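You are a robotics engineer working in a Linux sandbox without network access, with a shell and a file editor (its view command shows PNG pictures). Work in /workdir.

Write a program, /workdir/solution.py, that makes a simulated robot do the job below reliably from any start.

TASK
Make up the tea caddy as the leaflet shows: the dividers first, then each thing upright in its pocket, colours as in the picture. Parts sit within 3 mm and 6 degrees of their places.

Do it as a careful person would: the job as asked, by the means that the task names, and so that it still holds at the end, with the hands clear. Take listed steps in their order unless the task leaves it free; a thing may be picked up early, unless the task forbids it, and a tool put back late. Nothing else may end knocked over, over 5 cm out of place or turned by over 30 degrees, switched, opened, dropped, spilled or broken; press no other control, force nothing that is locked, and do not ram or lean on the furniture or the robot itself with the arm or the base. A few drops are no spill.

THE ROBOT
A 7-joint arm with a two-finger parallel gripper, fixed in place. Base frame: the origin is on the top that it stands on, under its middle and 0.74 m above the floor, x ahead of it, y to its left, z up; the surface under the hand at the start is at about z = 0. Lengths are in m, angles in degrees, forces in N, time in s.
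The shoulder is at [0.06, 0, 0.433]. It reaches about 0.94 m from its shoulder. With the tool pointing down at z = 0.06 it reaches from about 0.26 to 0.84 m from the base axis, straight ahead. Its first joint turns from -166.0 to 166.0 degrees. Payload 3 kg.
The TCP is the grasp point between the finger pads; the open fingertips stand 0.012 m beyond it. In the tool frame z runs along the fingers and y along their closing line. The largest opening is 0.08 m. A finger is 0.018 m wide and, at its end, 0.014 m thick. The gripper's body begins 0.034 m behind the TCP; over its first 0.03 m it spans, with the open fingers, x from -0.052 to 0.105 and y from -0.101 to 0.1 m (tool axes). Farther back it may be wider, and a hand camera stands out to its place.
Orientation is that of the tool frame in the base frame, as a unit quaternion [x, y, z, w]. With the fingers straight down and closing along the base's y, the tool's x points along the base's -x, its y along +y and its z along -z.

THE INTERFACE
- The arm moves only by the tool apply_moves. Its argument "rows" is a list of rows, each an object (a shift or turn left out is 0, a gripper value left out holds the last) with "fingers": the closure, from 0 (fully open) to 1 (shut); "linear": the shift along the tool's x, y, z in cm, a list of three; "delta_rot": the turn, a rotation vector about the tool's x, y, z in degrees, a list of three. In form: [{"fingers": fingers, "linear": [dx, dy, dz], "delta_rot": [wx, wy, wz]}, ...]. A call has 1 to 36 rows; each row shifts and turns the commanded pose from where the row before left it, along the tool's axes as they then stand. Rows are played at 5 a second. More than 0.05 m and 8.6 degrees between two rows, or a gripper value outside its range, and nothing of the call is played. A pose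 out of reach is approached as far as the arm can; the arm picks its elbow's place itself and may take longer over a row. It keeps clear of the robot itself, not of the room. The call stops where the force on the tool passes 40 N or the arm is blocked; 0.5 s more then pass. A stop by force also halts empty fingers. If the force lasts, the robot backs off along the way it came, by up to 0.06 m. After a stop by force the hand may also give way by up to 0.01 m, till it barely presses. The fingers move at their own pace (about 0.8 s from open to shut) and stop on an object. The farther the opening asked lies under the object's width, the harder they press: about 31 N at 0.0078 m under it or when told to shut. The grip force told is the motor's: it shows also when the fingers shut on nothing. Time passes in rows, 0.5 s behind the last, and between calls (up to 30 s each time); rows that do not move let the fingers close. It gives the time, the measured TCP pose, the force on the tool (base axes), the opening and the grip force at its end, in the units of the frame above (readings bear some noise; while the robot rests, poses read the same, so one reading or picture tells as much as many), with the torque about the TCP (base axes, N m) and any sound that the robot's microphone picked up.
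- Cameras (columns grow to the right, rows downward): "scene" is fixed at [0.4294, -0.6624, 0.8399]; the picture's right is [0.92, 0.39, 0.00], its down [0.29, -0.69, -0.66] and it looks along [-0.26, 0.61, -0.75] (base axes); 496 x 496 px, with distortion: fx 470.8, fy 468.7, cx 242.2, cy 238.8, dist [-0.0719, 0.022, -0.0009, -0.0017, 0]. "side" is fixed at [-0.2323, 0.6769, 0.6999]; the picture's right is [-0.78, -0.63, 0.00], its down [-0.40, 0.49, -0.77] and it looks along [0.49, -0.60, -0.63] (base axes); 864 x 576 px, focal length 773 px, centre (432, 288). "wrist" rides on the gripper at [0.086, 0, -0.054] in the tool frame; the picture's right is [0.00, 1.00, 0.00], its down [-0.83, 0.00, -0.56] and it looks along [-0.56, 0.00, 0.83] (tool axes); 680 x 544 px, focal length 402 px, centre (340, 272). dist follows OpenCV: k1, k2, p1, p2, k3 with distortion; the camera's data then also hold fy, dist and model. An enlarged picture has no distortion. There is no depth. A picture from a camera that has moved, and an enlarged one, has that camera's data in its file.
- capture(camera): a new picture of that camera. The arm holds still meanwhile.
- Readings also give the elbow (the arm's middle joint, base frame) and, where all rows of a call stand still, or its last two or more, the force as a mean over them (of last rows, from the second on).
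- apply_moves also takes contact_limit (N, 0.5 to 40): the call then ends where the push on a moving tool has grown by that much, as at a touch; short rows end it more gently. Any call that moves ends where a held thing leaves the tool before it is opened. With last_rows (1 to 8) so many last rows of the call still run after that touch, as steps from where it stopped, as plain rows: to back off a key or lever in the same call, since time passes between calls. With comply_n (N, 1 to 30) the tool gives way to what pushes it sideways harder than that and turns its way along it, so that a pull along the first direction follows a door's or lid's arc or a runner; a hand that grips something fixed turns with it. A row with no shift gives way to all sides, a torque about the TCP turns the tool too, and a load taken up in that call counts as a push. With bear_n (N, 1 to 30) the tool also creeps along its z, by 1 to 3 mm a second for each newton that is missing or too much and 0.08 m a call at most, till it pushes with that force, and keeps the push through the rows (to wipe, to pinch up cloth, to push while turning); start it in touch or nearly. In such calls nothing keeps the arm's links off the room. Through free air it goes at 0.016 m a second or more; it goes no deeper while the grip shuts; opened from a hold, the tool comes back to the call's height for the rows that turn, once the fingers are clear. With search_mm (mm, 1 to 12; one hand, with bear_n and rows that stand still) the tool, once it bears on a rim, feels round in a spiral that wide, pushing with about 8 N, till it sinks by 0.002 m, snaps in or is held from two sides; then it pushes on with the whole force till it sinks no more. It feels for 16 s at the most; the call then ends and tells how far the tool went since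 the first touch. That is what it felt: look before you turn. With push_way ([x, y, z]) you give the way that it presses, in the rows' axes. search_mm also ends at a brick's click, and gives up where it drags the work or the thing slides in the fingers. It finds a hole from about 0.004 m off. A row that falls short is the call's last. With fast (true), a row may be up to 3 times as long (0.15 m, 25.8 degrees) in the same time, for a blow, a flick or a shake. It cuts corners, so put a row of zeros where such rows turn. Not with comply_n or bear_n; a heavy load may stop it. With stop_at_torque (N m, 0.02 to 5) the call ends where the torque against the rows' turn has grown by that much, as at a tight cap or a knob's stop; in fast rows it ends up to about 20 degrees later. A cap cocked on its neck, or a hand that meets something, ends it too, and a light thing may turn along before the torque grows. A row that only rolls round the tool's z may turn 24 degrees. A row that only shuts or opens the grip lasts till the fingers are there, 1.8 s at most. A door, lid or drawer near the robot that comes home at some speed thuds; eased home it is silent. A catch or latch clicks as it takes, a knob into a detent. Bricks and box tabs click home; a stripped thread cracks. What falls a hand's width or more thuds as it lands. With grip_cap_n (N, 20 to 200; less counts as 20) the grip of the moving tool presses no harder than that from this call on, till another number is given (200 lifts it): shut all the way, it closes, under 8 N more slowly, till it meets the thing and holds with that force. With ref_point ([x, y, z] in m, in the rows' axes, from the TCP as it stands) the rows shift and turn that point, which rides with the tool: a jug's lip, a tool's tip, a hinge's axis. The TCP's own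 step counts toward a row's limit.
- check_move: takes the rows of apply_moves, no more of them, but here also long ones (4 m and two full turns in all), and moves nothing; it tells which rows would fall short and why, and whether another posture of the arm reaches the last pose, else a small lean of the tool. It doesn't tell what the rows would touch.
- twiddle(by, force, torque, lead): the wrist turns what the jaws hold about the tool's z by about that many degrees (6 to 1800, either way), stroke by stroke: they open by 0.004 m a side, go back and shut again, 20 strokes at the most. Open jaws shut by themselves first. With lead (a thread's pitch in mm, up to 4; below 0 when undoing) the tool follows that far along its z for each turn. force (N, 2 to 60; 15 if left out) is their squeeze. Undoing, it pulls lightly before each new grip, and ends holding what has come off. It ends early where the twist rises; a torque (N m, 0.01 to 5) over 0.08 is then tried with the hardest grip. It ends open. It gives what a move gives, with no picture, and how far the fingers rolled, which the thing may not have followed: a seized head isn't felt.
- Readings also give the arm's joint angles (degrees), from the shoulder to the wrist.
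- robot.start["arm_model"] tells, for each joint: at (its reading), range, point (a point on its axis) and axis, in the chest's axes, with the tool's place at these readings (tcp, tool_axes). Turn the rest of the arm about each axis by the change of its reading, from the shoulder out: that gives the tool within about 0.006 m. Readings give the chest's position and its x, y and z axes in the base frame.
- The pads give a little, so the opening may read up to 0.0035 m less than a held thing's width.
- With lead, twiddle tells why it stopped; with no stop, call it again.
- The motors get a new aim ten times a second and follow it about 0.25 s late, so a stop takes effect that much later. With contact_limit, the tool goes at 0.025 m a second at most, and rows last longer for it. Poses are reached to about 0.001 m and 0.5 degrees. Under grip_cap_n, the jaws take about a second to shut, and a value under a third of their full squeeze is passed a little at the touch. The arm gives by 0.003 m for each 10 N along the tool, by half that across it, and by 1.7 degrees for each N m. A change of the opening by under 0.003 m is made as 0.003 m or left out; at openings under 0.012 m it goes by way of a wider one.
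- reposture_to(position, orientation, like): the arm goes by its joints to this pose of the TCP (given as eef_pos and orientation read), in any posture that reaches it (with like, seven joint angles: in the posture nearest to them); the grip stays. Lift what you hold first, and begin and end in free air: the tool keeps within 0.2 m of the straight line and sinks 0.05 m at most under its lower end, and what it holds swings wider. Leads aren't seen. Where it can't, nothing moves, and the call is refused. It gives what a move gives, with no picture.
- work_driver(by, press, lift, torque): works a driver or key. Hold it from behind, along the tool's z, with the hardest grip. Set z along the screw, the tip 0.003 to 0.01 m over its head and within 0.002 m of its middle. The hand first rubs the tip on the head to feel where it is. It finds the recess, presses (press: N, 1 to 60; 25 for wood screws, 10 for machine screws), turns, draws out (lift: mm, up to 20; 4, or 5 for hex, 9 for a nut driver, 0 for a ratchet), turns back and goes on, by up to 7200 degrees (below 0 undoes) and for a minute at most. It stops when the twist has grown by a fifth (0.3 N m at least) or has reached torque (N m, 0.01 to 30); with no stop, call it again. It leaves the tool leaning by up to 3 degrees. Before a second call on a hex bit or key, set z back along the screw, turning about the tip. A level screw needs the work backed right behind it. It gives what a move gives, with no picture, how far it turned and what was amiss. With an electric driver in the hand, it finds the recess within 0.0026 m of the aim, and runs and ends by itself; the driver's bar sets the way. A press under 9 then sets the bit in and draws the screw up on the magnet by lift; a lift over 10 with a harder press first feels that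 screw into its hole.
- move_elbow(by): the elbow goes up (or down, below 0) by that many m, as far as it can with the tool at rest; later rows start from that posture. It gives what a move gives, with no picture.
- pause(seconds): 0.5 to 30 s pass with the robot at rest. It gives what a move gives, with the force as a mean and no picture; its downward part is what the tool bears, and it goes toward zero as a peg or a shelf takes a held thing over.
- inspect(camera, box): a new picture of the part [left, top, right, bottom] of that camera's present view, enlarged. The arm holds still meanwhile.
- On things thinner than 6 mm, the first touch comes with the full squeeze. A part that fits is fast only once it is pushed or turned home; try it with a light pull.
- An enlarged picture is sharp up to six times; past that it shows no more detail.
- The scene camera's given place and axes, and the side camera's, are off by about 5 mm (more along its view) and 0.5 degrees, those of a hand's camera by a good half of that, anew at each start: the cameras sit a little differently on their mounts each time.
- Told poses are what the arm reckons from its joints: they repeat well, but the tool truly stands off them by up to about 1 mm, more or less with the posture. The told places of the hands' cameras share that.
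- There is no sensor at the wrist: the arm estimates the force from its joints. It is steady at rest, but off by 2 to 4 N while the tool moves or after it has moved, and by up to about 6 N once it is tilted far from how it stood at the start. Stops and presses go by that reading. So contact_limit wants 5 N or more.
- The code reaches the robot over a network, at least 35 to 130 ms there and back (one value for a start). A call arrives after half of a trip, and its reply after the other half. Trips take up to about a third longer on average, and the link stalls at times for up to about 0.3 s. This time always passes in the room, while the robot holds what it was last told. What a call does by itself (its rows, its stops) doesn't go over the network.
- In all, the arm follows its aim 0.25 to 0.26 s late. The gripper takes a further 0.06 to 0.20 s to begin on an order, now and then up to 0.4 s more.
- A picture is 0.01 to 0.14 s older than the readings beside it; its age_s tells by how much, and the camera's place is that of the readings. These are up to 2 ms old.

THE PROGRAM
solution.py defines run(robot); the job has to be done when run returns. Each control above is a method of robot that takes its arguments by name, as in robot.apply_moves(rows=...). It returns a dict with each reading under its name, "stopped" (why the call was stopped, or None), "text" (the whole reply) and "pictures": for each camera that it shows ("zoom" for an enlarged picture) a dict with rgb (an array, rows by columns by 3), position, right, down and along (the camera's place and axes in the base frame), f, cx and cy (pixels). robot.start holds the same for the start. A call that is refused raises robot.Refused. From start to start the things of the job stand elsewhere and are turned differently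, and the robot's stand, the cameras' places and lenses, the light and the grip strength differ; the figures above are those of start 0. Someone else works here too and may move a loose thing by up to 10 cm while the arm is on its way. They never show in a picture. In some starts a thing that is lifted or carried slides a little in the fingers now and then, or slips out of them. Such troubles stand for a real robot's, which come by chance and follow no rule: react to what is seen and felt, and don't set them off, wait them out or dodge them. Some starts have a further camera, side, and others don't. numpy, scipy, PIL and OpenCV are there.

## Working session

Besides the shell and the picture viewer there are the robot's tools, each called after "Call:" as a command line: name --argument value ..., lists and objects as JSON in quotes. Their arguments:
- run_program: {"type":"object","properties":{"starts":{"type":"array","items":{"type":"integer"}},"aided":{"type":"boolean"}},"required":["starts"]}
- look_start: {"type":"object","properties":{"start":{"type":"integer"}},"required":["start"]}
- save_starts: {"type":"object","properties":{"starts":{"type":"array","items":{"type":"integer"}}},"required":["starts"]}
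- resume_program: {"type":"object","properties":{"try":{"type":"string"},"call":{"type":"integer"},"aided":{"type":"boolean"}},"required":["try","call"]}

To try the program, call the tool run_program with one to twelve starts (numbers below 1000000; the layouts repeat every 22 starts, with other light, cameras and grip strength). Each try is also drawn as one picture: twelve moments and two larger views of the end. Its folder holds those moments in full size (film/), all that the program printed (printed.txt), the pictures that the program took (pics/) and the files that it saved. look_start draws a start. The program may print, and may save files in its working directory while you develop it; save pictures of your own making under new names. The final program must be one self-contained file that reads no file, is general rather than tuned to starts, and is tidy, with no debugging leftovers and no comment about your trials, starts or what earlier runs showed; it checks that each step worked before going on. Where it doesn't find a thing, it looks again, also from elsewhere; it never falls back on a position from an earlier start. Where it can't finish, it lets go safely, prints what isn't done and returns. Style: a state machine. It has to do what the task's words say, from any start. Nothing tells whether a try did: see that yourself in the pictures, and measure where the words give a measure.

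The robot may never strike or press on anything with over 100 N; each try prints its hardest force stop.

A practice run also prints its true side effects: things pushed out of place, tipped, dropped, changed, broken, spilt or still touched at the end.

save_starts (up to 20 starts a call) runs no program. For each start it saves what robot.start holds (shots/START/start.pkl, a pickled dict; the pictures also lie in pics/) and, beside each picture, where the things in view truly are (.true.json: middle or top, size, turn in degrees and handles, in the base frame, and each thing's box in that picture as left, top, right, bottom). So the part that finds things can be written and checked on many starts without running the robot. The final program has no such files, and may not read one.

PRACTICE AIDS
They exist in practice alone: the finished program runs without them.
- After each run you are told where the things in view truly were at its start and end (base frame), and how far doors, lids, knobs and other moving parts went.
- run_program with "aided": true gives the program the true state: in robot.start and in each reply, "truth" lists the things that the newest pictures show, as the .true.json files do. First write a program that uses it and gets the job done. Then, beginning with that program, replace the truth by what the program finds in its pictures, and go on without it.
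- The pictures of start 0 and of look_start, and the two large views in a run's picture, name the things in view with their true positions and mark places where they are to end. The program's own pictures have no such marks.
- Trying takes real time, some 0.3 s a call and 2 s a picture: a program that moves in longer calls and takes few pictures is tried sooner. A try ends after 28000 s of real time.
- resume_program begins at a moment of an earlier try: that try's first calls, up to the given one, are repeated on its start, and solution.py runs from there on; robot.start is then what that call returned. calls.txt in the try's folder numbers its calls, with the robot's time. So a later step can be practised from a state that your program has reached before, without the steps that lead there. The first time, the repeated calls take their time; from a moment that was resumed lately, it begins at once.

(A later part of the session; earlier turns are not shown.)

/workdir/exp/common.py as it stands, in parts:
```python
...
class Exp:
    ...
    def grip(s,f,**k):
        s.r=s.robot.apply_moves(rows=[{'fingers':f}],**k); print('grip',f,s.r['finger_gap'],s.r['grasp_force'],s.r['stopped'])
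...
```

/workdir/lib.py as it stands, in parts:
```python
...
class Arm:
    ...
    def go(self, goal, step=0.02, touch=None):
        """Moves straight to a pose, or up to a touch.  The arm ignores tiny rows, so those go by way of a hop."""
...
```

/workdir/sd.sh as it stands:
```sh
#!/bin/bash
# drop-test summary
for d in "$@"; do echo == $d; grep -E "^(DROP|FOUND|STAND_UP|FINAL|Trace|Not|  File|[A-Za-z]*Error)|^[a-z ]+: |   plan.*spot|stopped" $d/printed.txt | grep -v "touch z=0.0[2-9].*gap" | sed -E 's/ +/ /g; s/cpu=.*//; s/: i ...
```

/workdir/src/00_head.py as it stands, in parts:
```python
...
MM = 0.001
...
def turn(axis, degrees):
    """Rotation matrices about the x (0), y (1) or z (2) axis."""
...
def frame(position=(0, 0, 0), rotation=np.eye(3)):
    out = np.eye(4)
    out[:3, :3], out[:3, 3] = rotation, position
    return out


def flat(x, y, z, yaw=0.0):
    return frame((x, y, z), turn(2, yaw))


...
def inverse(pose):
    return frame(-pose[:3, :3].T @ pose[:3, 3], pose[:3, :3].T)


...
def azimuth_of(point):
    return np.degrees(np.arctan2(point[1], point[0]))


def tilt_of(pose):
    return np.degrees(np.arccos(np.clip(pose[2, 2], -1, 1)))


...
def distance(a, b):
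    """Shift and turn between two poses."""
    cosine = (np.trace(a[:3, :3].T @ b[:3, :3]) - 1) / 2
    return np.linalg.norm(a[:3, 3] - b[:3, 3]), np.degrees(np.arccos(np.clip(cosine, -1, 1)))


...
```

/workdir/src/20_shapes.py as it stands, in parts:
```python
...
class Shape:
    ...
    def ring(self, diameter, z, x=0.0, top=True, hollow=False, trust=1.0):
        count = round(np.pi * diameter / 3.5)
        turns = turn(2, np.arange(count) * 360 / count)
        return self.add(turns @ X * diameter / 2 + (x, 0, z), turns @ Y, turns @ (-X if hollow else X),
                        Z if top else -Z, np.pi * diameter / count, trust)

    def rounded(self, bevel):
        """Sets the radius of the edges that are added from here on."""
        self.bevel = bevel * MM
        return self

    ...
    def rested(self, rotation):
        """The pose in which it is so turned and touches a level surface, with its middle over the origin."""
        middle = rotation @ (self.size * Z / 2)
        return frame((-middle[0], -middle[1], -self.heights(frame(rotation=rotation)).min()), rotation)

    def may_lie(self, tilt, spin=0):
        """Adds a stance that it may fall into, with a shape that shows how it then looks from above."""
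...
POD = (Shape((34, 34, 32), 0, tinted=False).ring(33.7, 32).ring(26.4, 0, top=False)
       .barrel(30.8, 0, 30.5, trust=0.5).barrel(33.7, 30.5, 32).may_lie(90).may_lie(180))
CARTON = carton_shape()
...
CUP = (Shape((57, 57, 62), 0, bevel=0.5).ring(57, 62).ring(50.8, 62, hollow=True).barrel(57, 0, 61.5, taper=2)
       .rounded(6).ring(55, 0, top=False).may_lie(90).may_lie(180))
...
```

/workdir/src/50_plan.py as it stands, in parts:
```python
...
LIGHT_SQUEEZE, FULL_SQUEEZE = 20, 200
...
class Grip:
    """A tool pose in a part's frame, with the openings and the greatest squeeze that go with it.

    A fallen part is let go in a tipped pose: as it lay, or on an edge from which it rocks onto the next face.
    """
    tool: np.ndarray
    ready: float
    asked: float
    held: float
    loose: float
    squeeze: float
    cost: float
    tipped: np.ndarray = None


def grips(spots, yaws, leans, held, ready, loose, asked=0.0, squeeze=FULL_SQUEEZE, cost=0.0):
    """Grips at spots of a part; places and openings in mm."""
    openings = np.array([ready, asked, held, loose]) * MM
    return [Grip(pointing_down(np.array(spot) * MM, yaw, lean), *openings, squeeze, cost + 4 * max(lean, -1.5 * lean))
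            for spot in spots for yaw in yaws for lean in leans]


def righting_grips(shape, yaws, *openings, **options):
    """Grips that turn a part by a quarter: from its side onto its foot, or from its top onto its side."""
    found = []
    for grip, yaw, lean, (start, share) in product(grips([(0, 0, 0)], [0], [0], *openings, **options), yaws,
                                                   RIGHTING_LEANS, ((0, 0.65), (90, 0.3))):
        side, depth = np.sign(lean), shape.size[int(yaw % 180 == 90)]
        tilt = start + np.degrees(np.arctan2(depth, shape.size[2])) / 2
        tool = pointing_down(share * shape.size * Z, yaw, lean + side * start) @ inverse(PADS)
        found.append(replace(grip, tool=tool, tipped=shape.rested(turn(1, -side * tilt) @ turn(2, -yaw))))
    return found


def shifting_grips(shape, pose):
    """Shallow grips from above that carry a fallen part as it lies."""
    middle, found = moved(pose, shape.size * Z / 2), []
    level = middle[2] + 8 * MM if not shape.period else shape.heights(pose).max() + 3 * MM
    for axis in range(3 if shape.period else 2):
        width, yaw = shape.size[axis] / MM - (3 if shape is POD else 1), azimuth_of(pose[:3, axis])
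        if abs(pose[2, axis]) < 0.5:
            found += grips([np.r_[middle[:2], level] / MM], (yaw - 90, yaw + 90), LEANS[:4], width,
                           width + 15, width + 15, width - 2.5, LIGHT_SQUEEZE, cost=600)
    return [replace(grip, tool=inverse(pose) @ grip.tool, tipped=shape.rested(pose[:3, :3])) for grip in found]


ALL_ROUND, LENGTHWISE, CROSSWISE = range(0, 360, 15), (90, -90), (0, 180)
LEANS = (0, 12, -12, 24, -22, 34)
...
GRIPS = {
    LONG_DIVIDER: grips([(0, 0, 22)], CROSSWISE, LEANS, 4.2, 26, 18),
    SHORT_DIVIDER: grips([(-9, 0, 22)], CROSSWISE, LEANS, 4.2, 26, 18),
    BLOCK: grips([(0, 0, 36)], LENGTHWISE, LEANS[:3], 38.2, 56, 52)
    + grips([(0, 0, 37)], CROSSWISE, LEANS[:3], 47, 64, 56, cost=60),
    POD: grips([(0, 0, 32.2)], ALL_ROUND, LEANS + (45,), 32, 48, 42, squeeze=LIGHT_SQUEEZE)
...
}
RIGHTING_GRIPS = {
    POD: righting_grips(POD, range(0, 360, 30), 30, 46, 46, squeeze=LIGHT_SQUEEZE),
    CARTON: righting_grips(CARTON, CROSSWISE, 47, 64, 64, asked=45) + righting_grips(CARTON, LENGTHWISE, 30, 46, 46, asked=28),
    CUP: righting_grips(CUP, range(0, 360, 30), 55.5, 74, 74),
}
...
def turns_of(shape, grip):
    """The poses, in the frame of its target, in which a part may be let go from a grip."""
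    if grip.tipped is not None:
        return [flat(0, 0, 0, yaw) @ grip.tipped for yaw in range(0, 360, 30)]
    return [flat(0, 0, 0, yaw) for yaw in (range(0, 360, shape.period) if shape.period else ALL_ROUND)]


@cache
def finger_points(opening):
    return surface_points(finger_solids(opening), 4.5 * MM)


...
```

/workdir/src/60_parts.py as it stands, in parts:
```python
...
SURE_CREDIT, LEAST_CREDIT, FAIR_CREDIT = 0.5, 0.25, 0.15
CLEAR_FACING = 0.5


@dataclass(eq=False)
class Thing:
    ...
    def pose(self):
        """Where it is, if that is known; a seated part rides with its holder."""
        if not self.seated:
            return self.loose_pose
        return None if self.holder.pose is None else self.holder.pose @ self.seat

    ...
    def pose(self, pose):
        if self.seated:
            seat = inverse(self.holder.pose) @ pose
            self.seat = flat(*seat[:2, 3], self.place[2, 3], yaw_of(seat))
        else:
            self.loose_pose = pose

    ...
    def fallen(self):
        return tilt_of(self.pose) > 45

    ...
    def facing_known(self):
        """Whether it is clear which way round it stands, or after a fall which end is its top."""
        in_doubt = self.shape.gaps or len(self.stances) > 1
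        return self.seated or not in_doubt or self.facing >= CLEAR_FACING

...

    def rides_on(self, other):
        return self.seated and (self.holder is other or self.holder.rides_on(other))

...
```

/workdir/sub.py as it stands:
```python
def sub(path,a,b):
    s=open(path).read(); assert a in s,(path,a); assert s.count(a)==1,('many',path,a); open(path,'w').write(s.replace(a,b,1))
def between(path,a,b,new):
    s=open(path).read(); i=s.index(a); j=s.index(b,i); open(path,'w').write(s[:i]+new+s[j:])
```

```bash
cd /workdir && cat src/20_shapes.py
```

```text
# ------------------------------------------------------------------ shapes

class Colour(NamedTuple):
    hue: float
    spread: float
    least_saturation: float
    most_saturation: float = 1.0

    def matches(self, hsv):
        return ((np.abs(wrapped(hsv[..., 0] - self.hue)) <= self.spread)
                & (hsv[..., 1] >= self.least_saturation) & (hsv[..., 1] <= self.most_saturation))


RED, YELLOW, GOLD = Colour(3, 14, 0.3), Colour(47, 13, 0.35), Colour(41, 13, 0.25)
GREEN, TEAL, BLUE, PURPLE = Colour(116, 25, 0.2), Colour(168, 22, 0.18), Colour(220, 13, 0.25), Colour(290, 35, 0.07)
BROWN, BAMBOO, WHITE, ANY = Colour(23, 15, 0.1), Colour(40, 10.5, 0.17), Colour(0, 180, 0, 0.35), Colour(0, 180, 0)

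EDGE = np.dtype([("point", float, 3), ("tangent", float, 3), ("normals", float, (2, 3)), ("colour", float, 4),
                 ("length", float), ("bevel", float), ("trust", float), ("concave", bool), ("outline", bool)])
CREASE_TRUST = 0.35


def rectangle(length, width):
    return np.array([(-1, -1), (1, -1), (1, 1), (-1, 1)]) * (length / 2, width / 2)


def placed_edges(pose, edges):
    edges["point"] = moved(pose, edges["point"])
    edges["tangent"], edges["normals"] = edges["tangent"] @ pose[:3, :3].T, edges["normals"] @ pose[:3, :3].T
    return edges


class Shape:
    """The edges and the bulk of a thing, given in mm from the middle of its foot.

    It looks the same after a turn by its period; a round thing's period is 0.
    Its gaps are spots on an off-centre slot or notch, which tell how it faces;
    its prints are rows of spots on lettering, which tell which end is its top.
    It is tinted if the thing's colour shows up to its edges.
    """

    def __init__(self, size, period, bevel=0.0, face=None, tinted=True):
        self.size, self.period, self.bevel, self.tinted = np.array(size) * MM, period, bevel * MM, tinted
        self.corners = np.c_[rectangle(*size[:2]), np.zeros(4)] * MM
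        upper = self.corners + (face or size[2]) * MM * Z
        self.sides = [upper[:2], upper[1:3]] if period else []
        self.edges = np.zeros(0, EDGE)
        self.barrels, self.solids = [], []
        self.gaps, self.gap_axis, self.prints = [], X, []
        self.stances = [(self, frame())]

    def add(self, points, tangents, first, second, length, trust=1.0, concave=False):
        """Points on an edge, with the outward normals of the two faces that meet there."""
        edges = np.zeros(len(points), EDGE)
        edges["point"], edges["tangent"], edges["length"] = points * MM, tangents, length * MM
        edges["normals"][:, 0], edges["normals"][:, 1] = first, second
        edges["bevel"], edges["trust"], edges["concave"] = 0 if concave else self.bevel, trust, concave
        self.edges = np.r_[self.edges, edges]
        return self

    def line(self, start, end, first, second, step=4.0, concave=False):
        span = np.subtract(end, start)
        length = np.linalg.norm(span)
        count = max(3, round(length / step))
        shares = np.linspace(0, 1, count + 2)[1:-1]
        return self.add(start + np.outer(shares, span), span / length, first, second, length / count, 1.0, concave)

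    def prism(self, corners, low, high, axes=np.eye(3), hollow=False):
        """A polygon, counterclockwise in the first two axes, drawn out along the third as a body or a cavity."""
        corners, way = np.asarray(corners, float), -1 if hollow else 1
        runs = unit(np.roll(corners, -1, 0) - corners)
        normals = way * runs[:, ::-1] * (1, -1) @ axes[:2]
        for index, corner in enumerate(corners @ axes[:2]):
            following = corners[(index + 1) % len(corners)] @ axes[:2]
            for level, side in ((high, 1), (low, -1)):
                self.line(corner + level * axes[2], following + level * axes[2], normals[index], side * axes[2])
            self.line(corner + low * axes[2], corner + high * axes[2], normals[index - 1], normals[index],
                      concave=normals[index - 1] @ (following - corner) > 0)
        return self

    def ring(self, diameter, z, x=0.0, top=True, hollow=False, trust=1.0):
        count = round(np.pi * diameter / 3.5)
        turns = turn(2, np.arange(count) * 360 / count)
        return self.add(turns @ X * diameter / 2 + (x, 0, z), turns @ Y, turns @ (-X if hollow else X),
                        Z if top else -Z, np.pi * diameter / count, trust)

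    def rounded(self, bevel):
        """Sets the radius of the edges that are added from here on."""
        self.bevel = bevel * MM
        return self

    def bulk(self, low, high):
        low, high = np.minimum(low, high) * MM, np.maximum(low, high) * MM
        self.solids.append(Solid(frame((low + high) / 2), (high - low) / 2))
        return self

    def box(self, length, width, foot, top):
        return self.prism(rectangle(length, width), foot, top).bulk((-length / 2, -width / 2, foot),
                                                                    (length / 2, width / 2, top))

    def barrel(self, diameter, foot, top, trust=1.0, taper=0.0):
        """A cylinder whose diameter shrinks by the taper toward its foot."""
        heights = np.arange(foot + 3, top - 2, 4)
        radii = (diameter - taper * (top - heights) / (top - foot)) / 2
        self.barrels += [(radius * MM, height * MM, trust) for radius, height in zip(radii, heights)]
        half = np.array([diameter - taper / 2, diameter - taper / 2, top - foot]) / 2 * MM
        self.solids.append(Solid(frame((0, 0, (foot + top) / 2 * MM)), half, round=True))
        return self

    def walls(self, outer, inner, floor, top):
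        """The bulk of an open box."""
        for side in (-0.5, 0.5):
            self.bulk((side * inner[0], -outer[1] / 2, 0), (side * outer[0], outer[1] / 2, top))
            self.bulk((-outer[0] / 2, side * inner[1], 0), (outer[0] / 2, side * outer[1], top))
        return self.bulk((-outer[0] / 2, -outer[1] / 2, 0), (outer[0] / 2, outer[1] / 2, floor))

    def heights(self, pose):
        """How high the corners of a box around it are, at a pose."""
        return moved(pose, np.vstack([self.corners, self.corners + self.size * Z]))[:, 2]

    def rested(self, rotation):
        """The pose in which it is so turned and touches a level surface, with its middle over the origin."""
        middle = rotation @ (self.size * Z / 2)
        return frame((-middle[0], -middle[1], -self.heights(frame(rotation=rotation)).min()), rotation)

    def may_lie(self, tilt, spin=0):
        """Adds a stance that it may fall into, with a shape that shows how it then looks from above."""
        stance = self.rested(turn(1, tilt) @ turn(2, spin))
        size = np.abs(stance[:3, :3]) @ self.size / MM
        outline = Shape(size, self.period if tilt == 180 else 180, face=size[2] if self.period else size[2] / 2)
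        edges = placed_edges(stance, self.edges_from(moved(inverse(stance), Z)))
        outline.edges = edges[edges["point"][:, 2] > 0.45 * outline.size[2]]
        self.stances.append((outline.bulk(size * (-0.45, -0.45, 0), size * (0.45, 0.45, 1)), stance))
        return self

    @property
    def flip(self):
        """The turn after which it looks nearly as before: round about if it has gaps, else end over end."""
        return flat(0, 0, 0, 180) if self.gaps else frame(self.size * Z, turn(1, 180))

    @cached_property
    def skin(self):
        """Points just under the top faces, where the thing's colour shows best."""
        points = []
        for solid in self.solids[:4]:
            spots = lattice([-0.6, 0, 0.6], [-0.55, 0.55], [0.9]) if solid.round else lattice(
                [-0.9, -0.3, 0.3, 0.9], [-0.4, 0.4], [0.9])
            points.append(moved(solid.pose, spots[:, [1, 0, 2] if solid.half[1] > solid.half[0] else [0, 1, 2]]
                                * solid.half))
        points = np.vstack(points)
        return points if len(points) <= 16 else points[::2]

    def edges_from(self, eye):
        """The edges that face an eye, each where its bevel shows, and the outlines of the barrels."""
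        sight = unit(eye - self.edges["point"])
        turned = np.einsum("nkj,nj->nk", self.edges["normals"], sight)
        edges, outward = self.edges.copy(), self.edges["normals"].sum(1)
        edges["outline"] = (turned.min(1) < 0) & ~edges["concave"]
        grazed = unit(np.cross(edges["tangent"], sight))
        grazed *= np.sign((grazed * outward).sum(1, keepdims=True))
        edges["point"] += edges["bevel"][:, None] * (np.where(edges["outline"][:, None], grazed, unit(outward)) - outward)
        edges["trust"] = np.minimum(edges["trust"] * np.where(edges["outline"], 1, CREASE_TRUST), 1)
        found = [edges[np.where(edges["outline"], turned.max(1) > 0, turned.min(1) > 0.04)]]
        away, azimuth = np.hypot(*eye[:2]), np.arctan2(eye[1], eye[0])
        for (radius, height, trust), side in product(self.barrels, (-1, 1)):
            if away > 1.3 * radius:
                outward = turn(2, np.degrees(azimuth + side * np.arccos(radius / away))) @ X
                found.append(np.array([(radius * outward + height * Z, Z, (outward, outward), ANY,
                                        4 * MM, 0, trust, False, True)], EDGE))
        return np.concatenate(found)


@dataclass
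class Model:
    """A coloured shape, with the models that ride on it and their poses in its frame.

    Its edges are too dark to use up to the height to which it is sunk.
    """
    shape: Shape
    colour: Colour
    riders: list = ()
    sunk: float = -np.inf

    @property
    def solids(self):
        return self.shape.solids + [solid for rider, seat in self.riders for solid in placed(seat, rider.solids)]

    def edges_from(self, eye):
        own = self.shape.edges_from(eye)
        own["colour"] = self.colour if self.shape.tinted else ANY
        return np.concatenate([own[own["point"][:, 2] > self.sunk]] + [
            placed_edges(seat, rider.edges_from(moved(inverse(seat), eye))) for rider, seat in self.riders])


SLOT_X, SLOT_Y, SLOT_WIDTH, SLOT_DEPTH = 58.0, 7.5, 6.0, 4.0
FLOOR, RIM = 10.0, 32.0
HOLE_PITCH, HOLE_FLOOR = 35.5, 18.0
LID_PLUG = 7.0


def slotted(start, end, middles, depth):
    """The corners along one side of a polygon, with slots that go so deep to its right."""
    start, along = np.array(start, float), unit(np.subtract(end, start))
    corners = [start]
    for middle in middles:
        for run, out in ((-0.5, 0), (-0.5, 1), (0.5, 1), (0.5, 0)):
            corners.append((start + end) / 2 + (middle + run * SLOT_WIDTH) * along + out * depth * along[::-1] * (1, -1))
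    return corners


def caddy_shape():
    """Its x runs to the right and its y to the back, seen from the brass plate."""
    shape = Shape((268, 137, RIM), 360, bevel=0.3).prism(rectangle(268, 137), FLOOR - 1, RIM)
    inner, slots = rectangle(250, 119), ((-SLOT_X, SLOT_X), (SLOT_Y,), (-SLOT_X, SLOT_X), (-SLOT_Y,))
    shape.prism([corner for side in range(4) for corner in
                 slotted(inner[side], inner[(side + 1) % 4], slots[side], SLOT_DEPTH)], FLOOR, RIM, hollow=True)
    shape.walls((268, 137), (250, 119), FLOOR, RIM)
    for side in (-1, 1):
        across = SLOT_Y + np.array([-1, 0, 1])
        shape.gaps += [lattice([side * 125.2], across, [17, 21, 25, 29]) * MM,
                       lattice(side * np.array([126.3, 127, 127.7]), across, [RIM]) * MM]
    shape.gap_axis = Y
    return shape


def divider_shape(length, notches_under=(), notches_over=()):
    shape, end = Shape((length, 5, 22), 360 if notches_under else 180, bevel=0.5), length / 2
    corners = (slotted((-end, 0), (end, 0), notches_under, -11) + [(end, 0)]
               + slotted((end, 22), (-end, 22), notches_over, -11) + [(-end, 22)])
    shape.prism(corners, -2.5, 2.5, np.array([X, Z, Y]))
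    shape.edges["trust"][shape.edges["tangent"] @ Y > 0.9] /= CREASE_TRUST
    stops = [-end] + [x + side * SLOT_WIDTH / 2 for x in notches_under + notches_over for side in (-1, 1)] + [end]
    for index, (a, b) in enumerate(pairwise(stops)):
        shape.bulk((a, -2.5, 11 if index % 2 and notches_under else 0), (b, 2.5, 11 if index % 2 and notches_over else 22))
    shape.gaps = [lattice(x + np.array([-1, 0, 1]), [y], [2.5, 4.5, 6.5, 8.5]) * MM
                  for x in notches_under for y in (-2.5, 2.5)]
    return shape


def block_shape():
    shape = Shape((109.6, 48, 34), 180, bevel=0.2).box(109.6, 48, 0, 34)
    for x in (-HOLE_PITCH, 0, HOLE_PITCH):
        shape.ring(32.2, 34, x, hollow=True)
    return shape


def carton_shape():
    shape = Shape((31, 48, 64), 180, bevel=0.4).box(31, 48, 0, 64).may_lie(90).may_lie(90, 90)
    for yaw, out, across in ((0, 15.5, 16), (90, 24, 10), (180, 15.5, 16), (270, 24, 10)):
        rows = lattice([out], np.arange(-across, across + 1), range(48, 56)).reshape(-1, 8, 3)
        shape.prints.append(moved(flat(0, 0, 0, yaw), rows * MM))
    return shape


def leaflet_shape():
    """A board that leans back by 30 degrees from its foot, on a stand."""
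    corners = np.array([(-210, 0, 4), (210, 0, 4), (210, 150, 264), (-210, 150, 264)])
    shape, front = Shape((420, 195, 265), 360), turn(0, 60) @ Z
    for start, end in zip(corners, np.roll(corners, -1, 0)):
        outward = np.cross(unit(end - start), front)
        shape.line(start, end, unit(outward + 9 * front), unit(outward - 9 * front), 12)
    shape.sides = [corners[:2] * MM, corners[2:] * MM]
    shape.solids.append(Solid(frame((0, 0.101, 0.119), turn(0, 60)), (0.21, 0.15, 0.03)))
    return shape


CADDY = caddy_shape()
LONG_DIVIDER = divider_shape(257, notches_over=(-SLOT_X, SLOT_X))
SHORT_DIVIDER = divider_shape(126, notches_under=(SLOT_Y,))
DIVIDERS = LONG_DIVIDER, SHORT_DIVIDER
BLOCK = block_shape()
POD = (Shape((34, 34, 32), 0, tinted=False).ring(33.7, 32).ring(26.4, 0, top=False)
       .barrel(30.8, 0, 30.5, trust=0.5).barrel(33.7, 30.5, 32).may_lie(90).may_lie(180))
CARTON = carton_shape()
POT = (Shape((108, 58, 40), 180, bevel=0.5).prism(rectangle(108, 57.8), 0, 40)
       .prism(rectangle(100, 50), 26, 40, hollow=True).walls((108, 58), (100, 50), 26, 40))
LID = (Shape((108, 58, 28), 180, bevel=0.5, face=11).box(108, 58, LID_PLUG, 11)
       .ring(15.8, 28, trust=0.5).barrel(17.8, 11, 27, trust=0.5))
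CUP = (Shape((57, 57, 62), 0, bevel=0.5).ring(57, 62).ring(50.8, 62, hollow=True).barrel(57, 0, 61.5, taper=2)
       .rounded(6).ring(55, 0, top=False).may_lie(90).may_lie(180))
LEAFLET = leaflet_shape()
TUB = Shape((260, 132, 63), 180, tinted=False).prism(rectangle(260, 132), 61, 62).bulk((-130, -66, 0), (130, 66, 62))
```

```bash
cd /workdir && cat exp/trace.py && grep -n -B6 "did not close" runs/030_start3/printed.txt | cut -c1-200 | head -70
```

```text
# ---- development wrapper
import pickle, time, traceback
np.set_printoptions(precision=2, suppress=True, linewidth=200)
LOG = []
TRUE_NAME = {'red': 'breakfast tea carton', 'yellow': 'camomile tea carton', 'green': 'mint tea carton', 'blue': 'jasmine tea carton', 'gold': 'gold coffee pod', 'purple': 'purple coffee pod', 'teal': 'teal coffee pod', 'long': 'long divider', 'pod': 'pod block', 'sugar': 'sugar pot', 'lid': 'sugar pot lid', 'caddy': 'tea caddy'}
def true_name(n):
    w = n.split(); return TRUE_NAME.get(w[0]) or ('tea cup' if w[-1] == 'cup' else 'short divider')
class Spy:
    def __init__(s, robot): s.robot, s.start, s.Refused, s.n, s.pics, s.truth, s.t = robot, robot.start, robot.Refused, 0, 0, None, 0
    def __getattr__(s, name):
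        def f(**k):
            s.n += 1
            try: r = getattr(s.robot, name)(**k)
            except s.robot.Refused as e:
                print('   #%d %s REFUSED %s' % (s.n, name, str(e)[:200]), np.array(s.last['joint angles']), '->', np.array(k.get('like', []))); raise
            if name in ('capture', 'inspect'): s.pics += 1; s.truth = r.get('truth')
            else:
                s.t = r.get('t', s.t); s.last = r
                if r.get('stopped'): print('   #%d %s stopped: %s z=%.4f F=%s gap=%.4f' % (s.n, name, r['stopped'].replace('the force on the tool changed by as much as was asked', 'touch').split('; the commanded pose now lies')[0], r['eef_pos'][2], r['wrist_force'], r['finger_gap']))
            return r
        return f
def true_pose(spy, thing, near):
    c = [t for t in spy.truth or [] if t['name'] == true_name(thing.name)]
    if not c: return None
    t = min(c, key=lambda t: np.linalg.norm(np.array(t['centre'][:2]) - near[:2, 3]))
    return t
def cmp_truth(spy, thing):
    if thing.pose is None: return ''
    t = true_pose(spy, thing, thing.pose)
    if t is None: return ''
    mid = moved(thing.pose, thing.shape.size * Z / 2)
    d = (mid - t['centre']) * 1000
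    return ' err %s yaw %.2f tilt %.2f/%s' % (d, wrapped(yaw_of(thing.pose) - t['yaw'], thing.shape.period) if thing.shape.period else 0, tilt_of(thing.pose), t['tilt'])
def verdict(things):
    cad = [t for t in things if t[0] == 'tea caddy']
    if not cad: return 'no caddy'
    C = flat(cad[0][1][0], cad[0][1][1], cad[0][1][2] - 0.016, cad[0][2]); T = Table(); out = []; worst = 0
    def nominal(p): return C if p is T.caddy else nominal(p.holder) @ p.place
    for p in T.parts:
        P = nominal(p); mid = moved(P, p.shape.size * Z / 2)
        c = [t for t in things if t[0] == true_name(p.name)]
        if not c: out.append(p.name + ' unseen'); continue
        t = min(c, key=lambda t: np.linalg.norm(t[1] - mid)); e = np.linalg.norm(t[1] - mid) * 1000
        a = abs(wrapped(t[2] - yaw_of(P), p.shape.period)) if p.shape.period else 0
        worst = max(worst, e)
        if e > 2.8 or a > 4 or t[3] > 3: out.append('%s %.1f mm %.0f deg tilt %s' % (p.name, e, a, t[3]))
    return ('BAD ' + '; '.join(out) if out else 'OK') + ' worst %.1f' % worst
def run(robot):
    spy = Spy(robot); job = Job(spy); t0 = time.process_time()
    g = globals(); real_fit = g['fit']; fits = []
    def logged_fit(*a, **k):
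        r = real_fit(*a, **k); fits.append(r); return r
    g['fit'] = logged_fit
    for st in State:
        if st is State.DONE: continue
        def wrap(f, st=st):
            def w():
                tr = job.transfer
                print('%s %s #%d t=%.0f cpu=%.0f' % (st.name, tr.part.name if tr else '', spy.n, spy.t, time.process_time() - t0), ('miss %d' % tr.misses) if tr and tr.misses else '')
                out = f()
                if st is State.CHOOSE and job.transfer:
                    tr = job.transfer; T = tr.grip.tool
                    print('   plan', tr.part.name, 'grip', T[:3, 3] * 1000, 'yaw %.0f lean %.0f' % (yaw_of(T) + 180, np.degrees(np.arcsin(T[2, 0]))), 'cost %.0f' % tr.station.costs.min(), 'spot' if tr.spot is not None else '')
                if st is State.SURVEY:
                    print('   mount', nudge_between(MOUNT, job.arm.mount) * np.array([1000] * 3 + [57.3] * 3))
                    for th in job.table.things: print('  ', th.name, None if th.pose is None else th.pose[:3, 3] * 1000, '' if th.pose is None else '%.1f' % yaw_of(th.pose), 'facing %.1f' % th.facing if th.shape.gaps else '')
                if st is State.INSERT and tr.in_hand is not None:
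                    print('   inserted', nudge_between(tr.target @ tr.spin, job.arm.pose @ tr.in_hand) * np.array([1000] * 3 + [57.3] * 3), 'F', spy.last['wrist_force'])
                if st is State.RELEASE and tr.part.seated:
                    print('   seat', nudge_between(tr.part.place, tr.part.seat) * np.array([1000] * 3 + [57.3] * 3))
                return out
            return w
        setattr(job, st.name.lower(), wrap(getattr(job, st.name.lower())))
    look, track = job.look, job.track
    def logged_look(*a, **k):
        del fits[:]
        before = {t.name: t.pose for t in job.table.things}
        tr = job.transfer; grasped = tr.grasped if job.holding else None
        v = look(*a, **k)
        LOG.append(dict(aim=job.arm.aim, pic=spy.pics, call=spy.n, tool=v.tool, gap=v.gap, mount=v.mount, truth=spy.truth, poses=before, joints=job.arm.joints, part=tr.part.name if tr else None, grasped=grasped, in_hand=tr.in_hand if tr else None, force=getattr(spy, 'last', {}).get('wrist_force')))
        if job.holding:
            print('   p%d held sup %s gap %.1f d %s%s' % (spy.pics, np.array([f.support for f in fits]), v.gap * 1000, nudge_between(inverse(tr.grip.tool), tr.in_hand) * np.array([1000] * 3 + [57.3] * 3), cmp_truth(spy, tr.part)))
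        return v
    def logged_track(thing, view, *a, **k):
        del fits[:]; old = thing.pose
        ok = track(thing, view, *a, **k)
        print('   p%d %s sup %s len %.0f moved %s%s' % (spy.pics, thing.name, np.array([f.support for f in fits]), fits[-1].length * 1000, (nudge_between(old, thing.pose) * np.array([1000] * 3 + [57.3] * 3))[[0, 1, 2, 5]], cmp_truth(spy, thing)))
        return ok
    job.look, job.track = logged_look, logged_track
    locate = job.locate
    def logged_locate(thing, view, tilt):
        seen = locate(thing, view, tilt)
        if thing.seated and job.transfer is None:
            print('     insp %s sup %.2f len %.0f off %s' % (thing.name, seen.support, seen.length * 1000, nudge_between(frame(), thing.offset(seen.pose)) * np.array([1000] * 3 + [57.3] * 3)))
        return seen
    job.locate = logged_locate
    circle = job.arm.circle
    def logged_circle(middle, radius):
        tr = job.transfer
        print('   circle %.1f at %.1f held %s F %s' % (radius * 1000, tr.foot_heights(job.arm.aim).mean() * 1000, (tr.foot_heights(job.arm.pose) - tr.foot_heights(job.arm.aim)) * 1000, spy.last['wrist_force']))
        return circle(middle, radius)
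    job.arm.circle = logged_circle
    try: job.run()
    except Exception: print(traceback.format_exc())
    pickle.dump(LOG, open('log.pkl', 'wb'))
    if spy.truth: print('FINAL', verdict([(t['name'], t['centre'], t['yaw'], t['tilt']) for t in spy.truth]))
    print((' ' * 1999 + '\n') * 2)
    print('END calls %d pics %d t=%.0f cpu=%.0f' % (spy.n, spy.pics, spy.t, time.process_time() - t0))
120-CHOOSE  #170 t=250 cpu=38 
121-   plan purple pod grip [-7.99 -0.   16.37] yaw 0 lean 81 cost 789 spot
122-APPROACH purple pod #170 t=250 cpu=38 
123-   p57 purple pod sup [0.58 0.58] len 101 moved [1.38 1.   0.66 0.43] err [ 1.78 -0.09 -2.13] yaw 0.00 tilt 86.84/87
124-   p58 purple pod sup [0.72 0.72] len 104 moved [ 0.22 -0.1   0.43  0.02] err [ 2.01 -0.18 -1.66] yaw 0.00 tilt 86.67/87
125-GRASP purple pod #176 t=259 cpu=39 
126:purple pod: the fingers did not close on it
--
130-CHOOSE  #193 t=287 cpu=40 
131-   plan purple pod grip [-8.   -0.01 16.28] yaw 0 lean 80 cost 1178 spot
132-APPROACH purple pod #193 t=287 cpu=41 
133-   p63 purple pod sup [0.67 0.68] len 101 moved [0.78 0.01 0.28 0.7 ] err [ 1.67 -0.27 -1.72] yaw 0.00 tilt 87.14/87
134-   p64 purple pod sup [0.7  0.74] len 104 moved [ 0.03 -0.19 -0.1   0.18] err [ 1.75 -0.48 -1.66] yaw 0.00 tilt 86.57/87
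135-GRASP purple pod #199 t=296 cpu=41 
136:purple pod: the fingers did not close on it
--
140-CHOOSE  #216 t=324 cpu=43 
141-   plan purple pod grip [-8.    0.02 15.72] yaw 360 lean 76 cost 1602 spot
142-APPROACH purple pod #216 t=324 cpu=43 
143-   p69 purple pod sup [0.53 0.6 ] len 101 moved [ 0.27 -0.87  0.17  0.04] err [ 1.13  0.04 -1.9 ] yaw 0.00 tilt 88.88/87
144-   p70 purple pod sup [0.69 0.7 ] len 104 moved [-0.1  -0.47 -0.13 -0.04] err [ 1.02 -0.42 -1.61] yaw 0.00 tilt 87.39/87
145-GRASP purple pod #222 t=333 cpu=43 
146:purple pod: the fingers did not close on it
--
150-CHOOSE  #240 t=361 cpu=45 
151-   plan purple pod grip [-7.99 -0.01 15.55] yaw 0 lean 75 cost 1988 spot
152-APPROACH purple pod #240 t=361 cpu=45 
153-   p75 purple pod sup [0.56 0.68] len 101 moved [-0.49 -2.5  -1.57  0.78] err [ 0.88 -0.4  -1.34] yaw 0.00 tilt 87.11/87
154-   p76 purple pod sup [0.73 0.74] len 104 moved [-0.08 -0.16 -0.15 -0.12] err [ 0.77 -0.54 -1.4 ] yaw 0.00 tilt 86.81/87
155-GRASP purple pod #246 t=372 cpu=45 
156:purple pod: the fingers did not close on it
--
160-CHOOSE  #263 t=398 cpu=47 
161-   plan purple pod grip [-7.99 -0.   15.69] yaw 0 lean 76 cost 2404 spot
162-APPROACH purple pod #263 t=398 cpu=47 
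163-   p81 purple pod sup [0.53 0.6 ] len 101 moved [ 0.33 -1.07  0.39 -0.26] err [ 1.09  0.01 -1.81] yaw 0.00 tilt 89.03/87
164-   p82 purple pod sup [0.65 0.73] len 104 moved [ 0.19 -0.3  -0.15 -0.34] err [ 1.2  -0.23 -1.45] yaw 0.00 tilt 87.20/87
165-GRASP purple pod #269 t=409 cpu=48 
166:purple pod: the fingers did not close on it
--
170-CHOOSE  #287 t=438 cpu=49 
171-   plan purple pod grip [-7.99 -0.02 16.3 ] yaw 0 lean 80 cost 2788 spot
172-APPROACH purple pod #287 t=438 cpu=50 
173-   p87 purple pod sup [0.57 0.58] len 101 moved [1.29 0.81 0.51 0.38] err [ 1.93  0.32 -2.11] yaw 0.00 tilt 87.15/87
174-   p88 purple pod sup [0.75 0.76] len 104 moved [ 0.23 -0.23  0.27  0.06] err [ 2.18  0.09 -1.7 ] yaw 0.00 tilt 86.66/87
175-GRASP purple pod #293 t=447 cpu=50 
176:purple pod: the fingers did not close on it
--
180-CHOOSE  #312 t=475 cpu=52 
181-   plan purple pod grip [-7.99  0.   16.4 ] yaw 360 lean 81 cost 3203 spot
182-APPROACH purple pod #312 t=475 cpu=52 
183-   p93 purple pod sup [0.77 0.78] len 101 moved [0.16 0.09 0.05 0.38] err [ 1.72 -0.39 -1.77] yaw 0.00 tilt 87.05/87
184-   p94 purple pod sup [0.84 0.84] len 104 moved [ 0.01 -0.01  0.07  0.09] err [ 1.75 -0.41 -1.68] yaw 0.00 tilt 86.96/87
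185-GRASP purple pod #319 t=487 cpu=52 
186:purple pod: the fingers did not close on it
--
740-CHOOSE  #1384 t=2156 cpu=253 
741-   plan right cup grip [-8.   -0.   31.12] yaw 180 lean 89 cost 741 spot
742-APPROACH right cup #1384 t=2156 cpu=255 
743-   p418 right cup sup [0.76 0.76] len 334 moved [ 0.53 -0.42 -0.5   0.12] err [ 0.47 -0.28 -0.36] yaw 0.00 tilt 88.33/88
744-   p419 right cup sup [0.79 0.79] len 340 moved [ 0.05  0.2  -0.71 -0.04] err [ 0.51 -0.07 -1.02] yaw 0.00 tilt 88.22/88
745-GRASP right cup #1390 t=2167 cpu=255 
746:right cup: the fingers did not close on it
```

```bash
cd /workdir && cat src/70_arm.py && ./sd.sh runs/030_start12 | head -90
```

```text
# --------------------------------------------------------------------- arm

LEAST_ROW = 3 * MM
TOUCH = 8.0
NO_LOAD = np.empty((0, 3))


def row_between(start, end):
    step = inverse(start) @ end
    return {"linear": (100 * step[:3, 3]).tolist(),
            "delta_rot": Rotation.from_matrix(step[:3, :3]).as_rotvec(degrees=True).tolist()}


class Arm:
    """The robot's controls.

    Its pose is kept in the same reckoning as that of the hand camera.  Its aim is the pose that it
    was last told, from which the next rows go on.
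    """

    def __init__(self, robot):
        self.robot, self.mount, self.bias = robot, MOUNT, np.zeros(3)
        self.read(robot.start)

    def read(self, reply):
        self.pose = self.aim = frame(reply["eef_pos"] + self.bias, Rotation.from_quat(reply["orientation"]).as_matrix())
        self.joints = np.array(reply["joint angles"], float)
        self.gap, self.stopped = reply["finger_gap"], bool(reply.get("stopped"))

    def call(self, control, **arguments):
        """Whether a moving control ran to its end."""
        self.stopped = False
        try:
            self.read(control(**arguments))
        except self.robot.Refused:
            return False
        return not self.stopped

    def look(self, free=True):
        """A view from the hand camera; while the hand is free, it also shows where the aim is."""
        picture = self.robot.capture(camera="wrist")["pictures"]["wrist"]
        axes = np.column_stack([picture["right"], picture["down"], picture["along"]])
        tool = frame(picture["position"], Rotation.from_matrix(axes).as_matrix()) @ inverse(MOUNT)
        self.bias = self.bias + 0.2 * (tool - self.pose)[:3, 3]
        self.pose, self.aim = tool, shifted(self.aim, 0.3 * free * (tool - self.aim)[:3, 3])
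        return View(picture, tool, self.gap, self.mount)

    def play(self, path, fingers=None, **limits):
        """Takes the tool through poses, a row for each; whether it got to the last."""
        rows = [row_between(a, b) for a, b in pairwise([self.aim] + path)]
        if fingers is not None:
            rows[0]["fingers"] = fingers
        shift, angle = np.inf, np.inf
        if self.call(self.robot.apply_moves, rows=rows, **{name: value for name, value in limits.items() if value}):
            shift, angle = distance(self.pose, path[-1])
        if shift < 4 * MM and angle < 2:
            self.aim = path[-1]
        return self.aim is path[-1]

    def set_gap(self, gap, squeeze=FULL_SQUEEZE):
        return self.play([self.aim] * 2, float(np.clip(1 - gap / WIDEST, 0, 1)), grip_cap_n=squeeze)

    def go(self, goal, step=0.02, touch=None):
        """Moves straight to a pose, or up to a touch.  The arm ignores tiny rows, so those go by way of a hop."""
        length, angle = distance(self.aim, goal)
        count = int(np.clip(np.ceil(max(length / step, angle / 5)), 1, 35))
        hop = length < LEAST_ROW
        end = shifted(goal, 1.3 * LEAST_ROW * Z) if hop else goal
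        path = [between(self.aim, end, share) for share in np.linspace(0, 1, count + 1)[1:]]
        start, way = self.aim, (goal - self.aim)[:3, 3]
        arrived = self.play(path + [goal] if hop else path, contact_limit=touch)
        if self.stopped and not hop:
            self.aim = between(start, goal, (self.pose - start)[:3, 3] @ way / length ** 2)
        return arrived

    def circle(self, middle, radius):
        """Moves the tool round a level circle and back to its middle."""
        steps = np.arange(1, 14)
        radii = radius * np.minimum(1, np.minimum(steps, steps[-1] - steps) / 1.5)
        return self.play([shifted(middle, offset) for offset in turn(2, 36 * steps) @ X * radii[:, None]])

    def rise_to(self, height):
        return height < self.pose[2, 3] + LEAST_ROW or self.go(shifted(self.aim, (height - self.aim[2, 3]) * Z))

    def follow(self, postures):
        """Goes through postures by the joints, in hops that are short enough to keep to the planned way."""
        for start, end in pairwise([self.joints] + postures):
            for share in np.linspace(0, 1, int(joint_distance(start, end) / 75) + 2)[1:]:
                joints = start + share * (end - start)
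                pose = Postures(joints).pose()
                if not self.call(self.robot.reposture_to, position=(pose[:3, 3] - self.bias).tolist(),
                                 orientation=Rotation.from_matrix(pose[:3, :3]).as_quat().tolist(), like=joints.tolist()):
                    return False
                self.aim = pose
        return True

    def swing(self, station, tall, load=NO_LOAD, most_tilt=180):
        """Brings the tool above a station, in the best of its postures that a clear route leads to."""
        for attempt, rank in enumerate((0, 1, 0, 3, 0, 6)):
            posture = station.nearest(self.joints, rank + 1)[0][-1]
            vias = route(self.joints, posture, tall, load, most_tilt, attempt)
            if vias is not None and self.follow(vias + [posture]):
                return self.go(station.above)
            if self.stopped:
                break
        return False


== runs/030_start12
FOUND pod block mid [209.52 518.73 18.16] tilt 0 facing 0.00 truth ([0.21, 0.517, 0.021], 0)
FOUND right divider mid [341.21 522.42 12.34] tilt 0 facing 1.74 truth ([0.34, 0.52, 0.015], 0)
FOUND left divider mid [290.48 522.12 14.84] tilt 0 facing 0.92 truth ([0.29, 0.52, 0.015], 0)
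DROP purple pod axis 0 angle 27
FOUND purple pod mid [ 321.94 -236.22 19.08] tilt 86 facing 1.39 truth ([0.321, -0.238, 0.02], 87)
DROP gold pod axis 1 angle 31
FOUND gold pod mid [ 211.1 -230.37 20.39] tilt 97 facing 0.05 truth ([0.211, -0.232, 0.02], 87)
FOUND gold pod mid [ 211.63 -230.63 20.34] tilt 87 facing 0.60 truth ([0.211, -0.232, 0.02], 87)
 plan green carton grip [ 0. 0. 58.] yaw 180 lean 12 cost 189 spot
 plan gold pod grip [-7.99 0.11 16.44] yaw 0 lean -87 cost 819 spot
gold pod: the fingers did not close on it
FOUND gold pod mid [ 210.28 -230.81 21.11] tilt 86 facing 0.90 truth ([0.211, -0.232, 0.02], 87)
 plan gold pod grip [-7.98 -0.03 16.59] yaw 360 lean -86 cost 1171 spot
gold pod: the fingers did not close on it
FOUND gold pod mid [ 210.7 -231.14 21.03] tilt 86 facing 0.70 truth ([0.211, -0.232, 0.02], 87)
 plan gold pod grip [-7.98 -0.1 16.59] yaw 360 lean -86 cost 1577 spot
gold pod: the fingers did not close on it
FOUND gold pod mid [ 210.84 -231.24 21.21] tilt 86 facing 0.72 truth ([0.211, -0.233, 0.02], 87)
 plan gold pod grip [-7.98 -0.05 16.53] yaw 360 lean -86 cost 1972 spot
gold pod: the fingers did not close on it
FOUND gold pod mid [ 210.96 -231.65 20.97] tilt 86 facing 0.87 truth ([0.212, -0.233, 0.02], 87)
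 plan gold pod grip [-7.98 -0.05 16.5 ] yaw 360 lean -86 cost 2374 spot
gold pod: the fingers did not close on it
FOUND gold pod mid [ 210.88 -231.6 21.34] tilt 85 facing 0.89 truth ([0.212, -0.233, 0.02], 87)
 plan gold pod grip [-7.97 -0.04 16.64] yaw 0 lean -85 cost 2775 spot
gold pod: the fingers did not close on it
FOUND gold pod mid [ 210.96 -231.79 21.19] tilt 86 facing 0.76 truth ([0.212, -0.233, 0.02], 87)
 plan gold pod grip [-7.98 -0.11 16.59] yaw 360 lean -86 cost 3177 spot
gold pod: the fingers did not close on it
FOUND gold pod mid [ 210.97 -232.03 21.23] tilt 86 facing 0.87 truth ([0.212, -0.233, 0.02], 87)
DROP teal pod axis 0 angle 25
FOUND teal pod mid [ 213.67 -193.28 19.64] tilt 1 facing 2.71 truth ([0.213, -0.195, 0.02], 0)
DROP red carton axis 1 angle 45
FOUND red carton mid [ 379.26 -182.26 22.29] tilt 82 facing 3.39 truth ([0.378, -0.184, 0.024], 82)
 plan right cup grip [ 0. 0. 60.] yaw 210 lean 12 cost 159 spot
 plan purple pod grip [-7.98 -0.04 16.5 ] yaw 0 lean -74 cost 800 spot
purple pod: the fingers did not close on it
FOUND purple pod mid [ 318.38 -231.78 17.66] tilt 87 facing 1.68 truth ([0.318, -0.233, 0.02], 87)
 plan purple pod grip [-7.99 -0.06 16.43] yaw 0 lean -75 cost 1220 spot
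STAND_UP purple pod #636 t=940 
purple pod: set down, to be gripped anew
FOUND purple pod mid [ 282.6 -265.2 18.53] tilt 87 facing 1.50 truth ([0.282, -0.267, 0.02], 87)
 plan purple pod grip [-7.99 0.03 16.44] yaw 180 lean 75 cost 766 spot
purple pod: the fingers did not close on it
FOUND purple pod mid [ 282.54 -266.02 17.38] tilt 87 facing 1.58 truth ([0.282, -0.267, 0.02], 87)
 plan purple pod grip [-7.99 0.01 16.39] yaw 180 lean 75 cost 1150 spot
purple pod: the fingers did not close on it
FOUND purple pod mid [ 283.35 -266.55 19.53] tilt 87 facing 1.48 truth ([0.282, -0.267, 0.02], 87)
 plan purple pod grip [-7.99 0.01 16.42] yaw 360 lean -75 cost 1529 spot
purple pod: the fingers did not close on it
FOUND purple pod mid [ 282.12 -265.9 17.86] tilt 87 facing 1.63 truth ([0.282, -0.267, 0.02], 87)
 plan purple pod grip [-5.48 0. 23.24] yaw 180 lean 66 cost 361 spot
STAND_UP purple pod #811 t=1203 
purple pod: set down, to be gripped anew
FOUND purple pod mid [ 295.48 -256.21 18.16] tilt 0 facing 4.14 truth ([0.295, -0.257, 0.02], 0)
 plan red carton grip [22.48 -0.01 35.07] yaw 90 lean -0 cost 720 spot
STAND_UP red carton #876 t=1295 
red carton: set down, to be gripped anew
FOUND red carton mid [ 292.54 -261. 21.34] tilt 92 facing 2.55 truth ([0.292, -0.262, 0.024], 93)
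 plan red carton grip [22.71 3.15 31.05] yaw 180 lean 88 cost 679 spot
STAND_UP red carton #906 t=1341 
red carton: set down, to be gripped anew
FOUND red carton mid [ 293.44 -262.37 21.71] tilt 95 facing 2.58 truth ([0.293, -0.264, 0.024], 96)
 plan red carton grip [22.69 1.41 29.9 ] yaw 0 lean -85 cost 699 spot
STAND_UP red carton #936 t=1390 
red carton: set down, to be gripped anew
FOUND red carton mid [ 290.71 -265.08 22.9 ] tilt 95 facing 2.59 truth ([0.291, -0.265, 0.024], 96)
 plan red carton grip [-22.75 -1.76 30.1 ] yaw 274 lean -0 cost 679 spot
STAND_UP red carton #966 t=1440 
red carton: set down, to be gripped anew
FOUND red carton mid [ 292.76 -262.23 21.75] tilt 90 facing 2.41 truth ([0.293, -0.263, 0.023], 90)
 plan red carton grip [22.1 3.89 32.01] yaw 280 lean 0 cost 722 spot
STAND_UP red carton #997 t=1488 
red carton: set down, to be gripped anew
FOUND red carton mid [ 288.74 -265.8 21.19] tilt 88 facing 2.44 truth ([0.289, -0.267, 0.024], 88)
 plan red carton grip [22.58 3.36 32.7 ] yaw 254 lean 1 cost 703 spot
STAND_UP red carton #1032 t=1539 
red carton: set down, to be gripped anew
FOUND red carton mid [ 289.86 -264.3 21.43] tilt 88 facing 2.37 truth ([0.29, -0.266, 0.024], 88)
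 plan red carton grip [22.68 3.47 32.73] yaw 111 lean 0 cost 786 spot
STAND_UP red carton #1070 t=1594 
red carton: set down, to be gripped anew
FOUND red carton mid [ 293.87 -263.03 21.25] tilt 91 facing 2.56 truth ([0.292, -0.265, 0.024], 92)
DROP yellow carton axis 1 angle 48
FOUND yellow carton mid [374.81 -70.73 18.18] tilt 88 facing 1.59 truth ([0.374, -0.071, 0.02], 90)
DROP blue carton axis 0 angle 32
FOUND blue carton mid [ 368.03 -138.09 35.07] tilt 1 facing 0.65 truth ([0.368, -0.139, 0.036], 0)
 plan yellow carton grip [19.52 -0.13 32.53] yaw 258 lean 0 cost 734 spot
STAND_UP yellow carton #1188 t=1767 
```

```bash
cd /workdir && cp -r src old/src_v6 && python3 - <<'EOF'
from sub import sub, between
sub('src/20_shapes.py', ".rounded(6).ring(55, 0, top=False).may_lie(90).may_lie(180))", ".rounded(6).ring(55, 0, top=False).may_lie(90))")
p='src/50_plan.py'
sub(p, """    A fallen part is let go in a tipped pose: as it lay, or on an edge from which it rocks onto the next face.
""", """    The grip of a fallen part names the poses, in the frame of its target, in which it may be let go.
""")
sub(p, "    tipped: np.ndarray = None\n", "    endings: list = None\n")
sub(p, '''    """Grips that turn a part by a quarter: from its side onto its foot, or from its top onto its side."""''',
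 '''    """Grips that turn a part by a quarter, from its side onto its foot or from its top onto its side.

    It is let go on an edge, from which it rocks onto that face.
    """''')
sub(p, """        found.append(replace(grip, tool=tool, tipped=shape.rested(turn(1, -side * tilt) @ turn(2, -yaw))))
""", """        tipped = shape.rested(turn(1, -side * tilt) @ turn(2, -yaw))
        found.append(replace(grip, tool=tool, endings=[flat(0, 0, 0, spin) @ tipped for spin in range(0, 360, 30)]))
""")
between(p, "    for axis in range(3 if shape.period else 2):", "ALL_ROUND, LENGTHWISE", """    for axis, width in enumerate(HELD_WIDTHS[shape]):
        yaw = azimuth_of(pose[:3, axis])
        if abs(pose[2, axis]) < 0.75:
            found += grips([np.r_[middle[:2], level] / MM], (yaw - 90, yaw + 90), LEANS[:4], width,
                           width + 16, width + 16, width - 2.3 if shape is CARTON else 0, LIGHT_SQUEEZE)
    return [replace(grip, tool=inverse(pose) @ grip.tool, endings=[frame()]) for grip in found]


""")
sub(p, "RIGHTING_GRIPS = {", "HELD_WIDTHS = {POD: (30, 30), CARTON: (30, 47, 63), CUP: (55, 55)}\nRIGHTING_GRIPS = {")
between(p, "    if grip.tipped is not None:", "@cache\ndef finger_points", """    return grip.endings or [flat(0, 0, 0, yaw) for yaw in (range(0, 360, shape.period) if shape.period else ALL_ROUND)]


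""")
p='src/60_parts.py'
between(p, "        in_doubt = self.shape.gaps or", "    def rides_on", '''        in_doubt = self.shape.gaps or (len(self.stances) > 1 and (self.fallen or self.shape is not CUP))
        return self.seated or not in_doubt or self.facing >= CLEAR_FACING

    def grips_for(self, target):
        """The grips that may take it to a target, made dearer by each like one that has gone wrong."""
        def failures(grip):
            return sum(shift < 6 * MM and angle < 20 for shift, angle in
                       (distance(grip.tool, bad.tool) for bad in self.bad_grips))

        def rights(grip):
            tool = self.pose @ grip.tool
            return abs(tool[2, 1]) < 0.17 and tilt_of(tool) > 125 and tilt_of(grip.endings[0]) < tilt_of(self.pose) - 45

        if tilt_of(target) > FALLEN:
            options = shifting_grips(self.shape, self.pose)
        else:
            options = filter(rights, RIGHTING_GRIPS[self.shape]) if self.fallen else GRIPS[self.shape]
        return [replace(grip, cost=grip.cost + 400 * failures(grip)) for grip in options]

''')
sub(p, "return tilt_of(self.pose) > 45", "return tilt_of(self.pose) > FALLEN")
sub(p, "CLEAR_FACING = 0.5\n", "CLEAR_FACING = 0.5\nFALLEN = 45\n")
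EOF
grep -n "def between" -A12 sub.py; grep -n "def tilt_of" -B12 -A12 src/00_head.py; grep -n "\.grips\b\|tipped\|spots_for" src/*.py exp/trace.py exp/drop.py
```

```text
3:def between(path,a,b,new):
4-    s=open(path).read(); i=s.index(a); j=s.index(b,i); open(path,'w').write(s[:i]+new+s[j:])
59-def shifted(pose, offset):
60-    return frame(pose[:3, 3] + offset, pose[:3, :3])
61-
62-
63-def yaw_of(pose):
64-    return np.degrees(np.arctan2(pose[1, 0], pose[0, 0]))
65-
66-
67-def azimuth_of(point):
68-    return np.degrees(np.arctan2(point[1], point[0]))
69-
70-
71:def tilt_of(pose):
72-    return np.degrees(np.arccos(np.clip(pose[2, 2], -1, 1)))
73-
74-
75-def wrapped(degrees, period=360.0):
76-    return (degrees + period / 2) % period - period / 2
77-
78-
79-def distance(a, b):
80-    """Shift and turn between two poses."""
81-    cosine = (np.trace(a[:3, :3].T @ b[:3, :3]) - 1) / 2
82-    return np.linalg.norm(a[:3, 3] - b[:3, 3]), np.degrees(np.arccos(np.clip(cosine, -1, 1)))
83-
src/50_plan.py:46:        tipped = shape.rested(turn(1, -side * tilt) @ turn(2, -yaw))
src/50_plan.py:47:        found.append(replace(grip, tool=tool, endings=[flat(0, 0, 0, spin) @ tipped for spin in range(0, 360, 30)]))
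src/60_parts.py:158:    def spots_for(self, part):
src/80_job.py:281:            transfers = filter(None, (self.plan(part, spot) for spot in table.spots_for(part)[:5]))
src/80_job.py:284:        found = best_transfer(part.shape, grips or part.grips, part.pose, target,
src/80_job.py:305:            for spot in self.table.spots_for(mover)[:6]:
src/80_job.py:319:                         [grip for grip in caddy.grips if grip.tool[1, 3] * side > 0])
src/80_job.py:406:                return State.ALIGN if transfer.grip.tipped is None else State.STAND_UP
src/80_job.py:415:        spots = self.table.spots_for(part)
src/80_job.py:551:        """Sets a fallen part down, tipped as its grip has it, and lets go; it is then looked for anew."""
```

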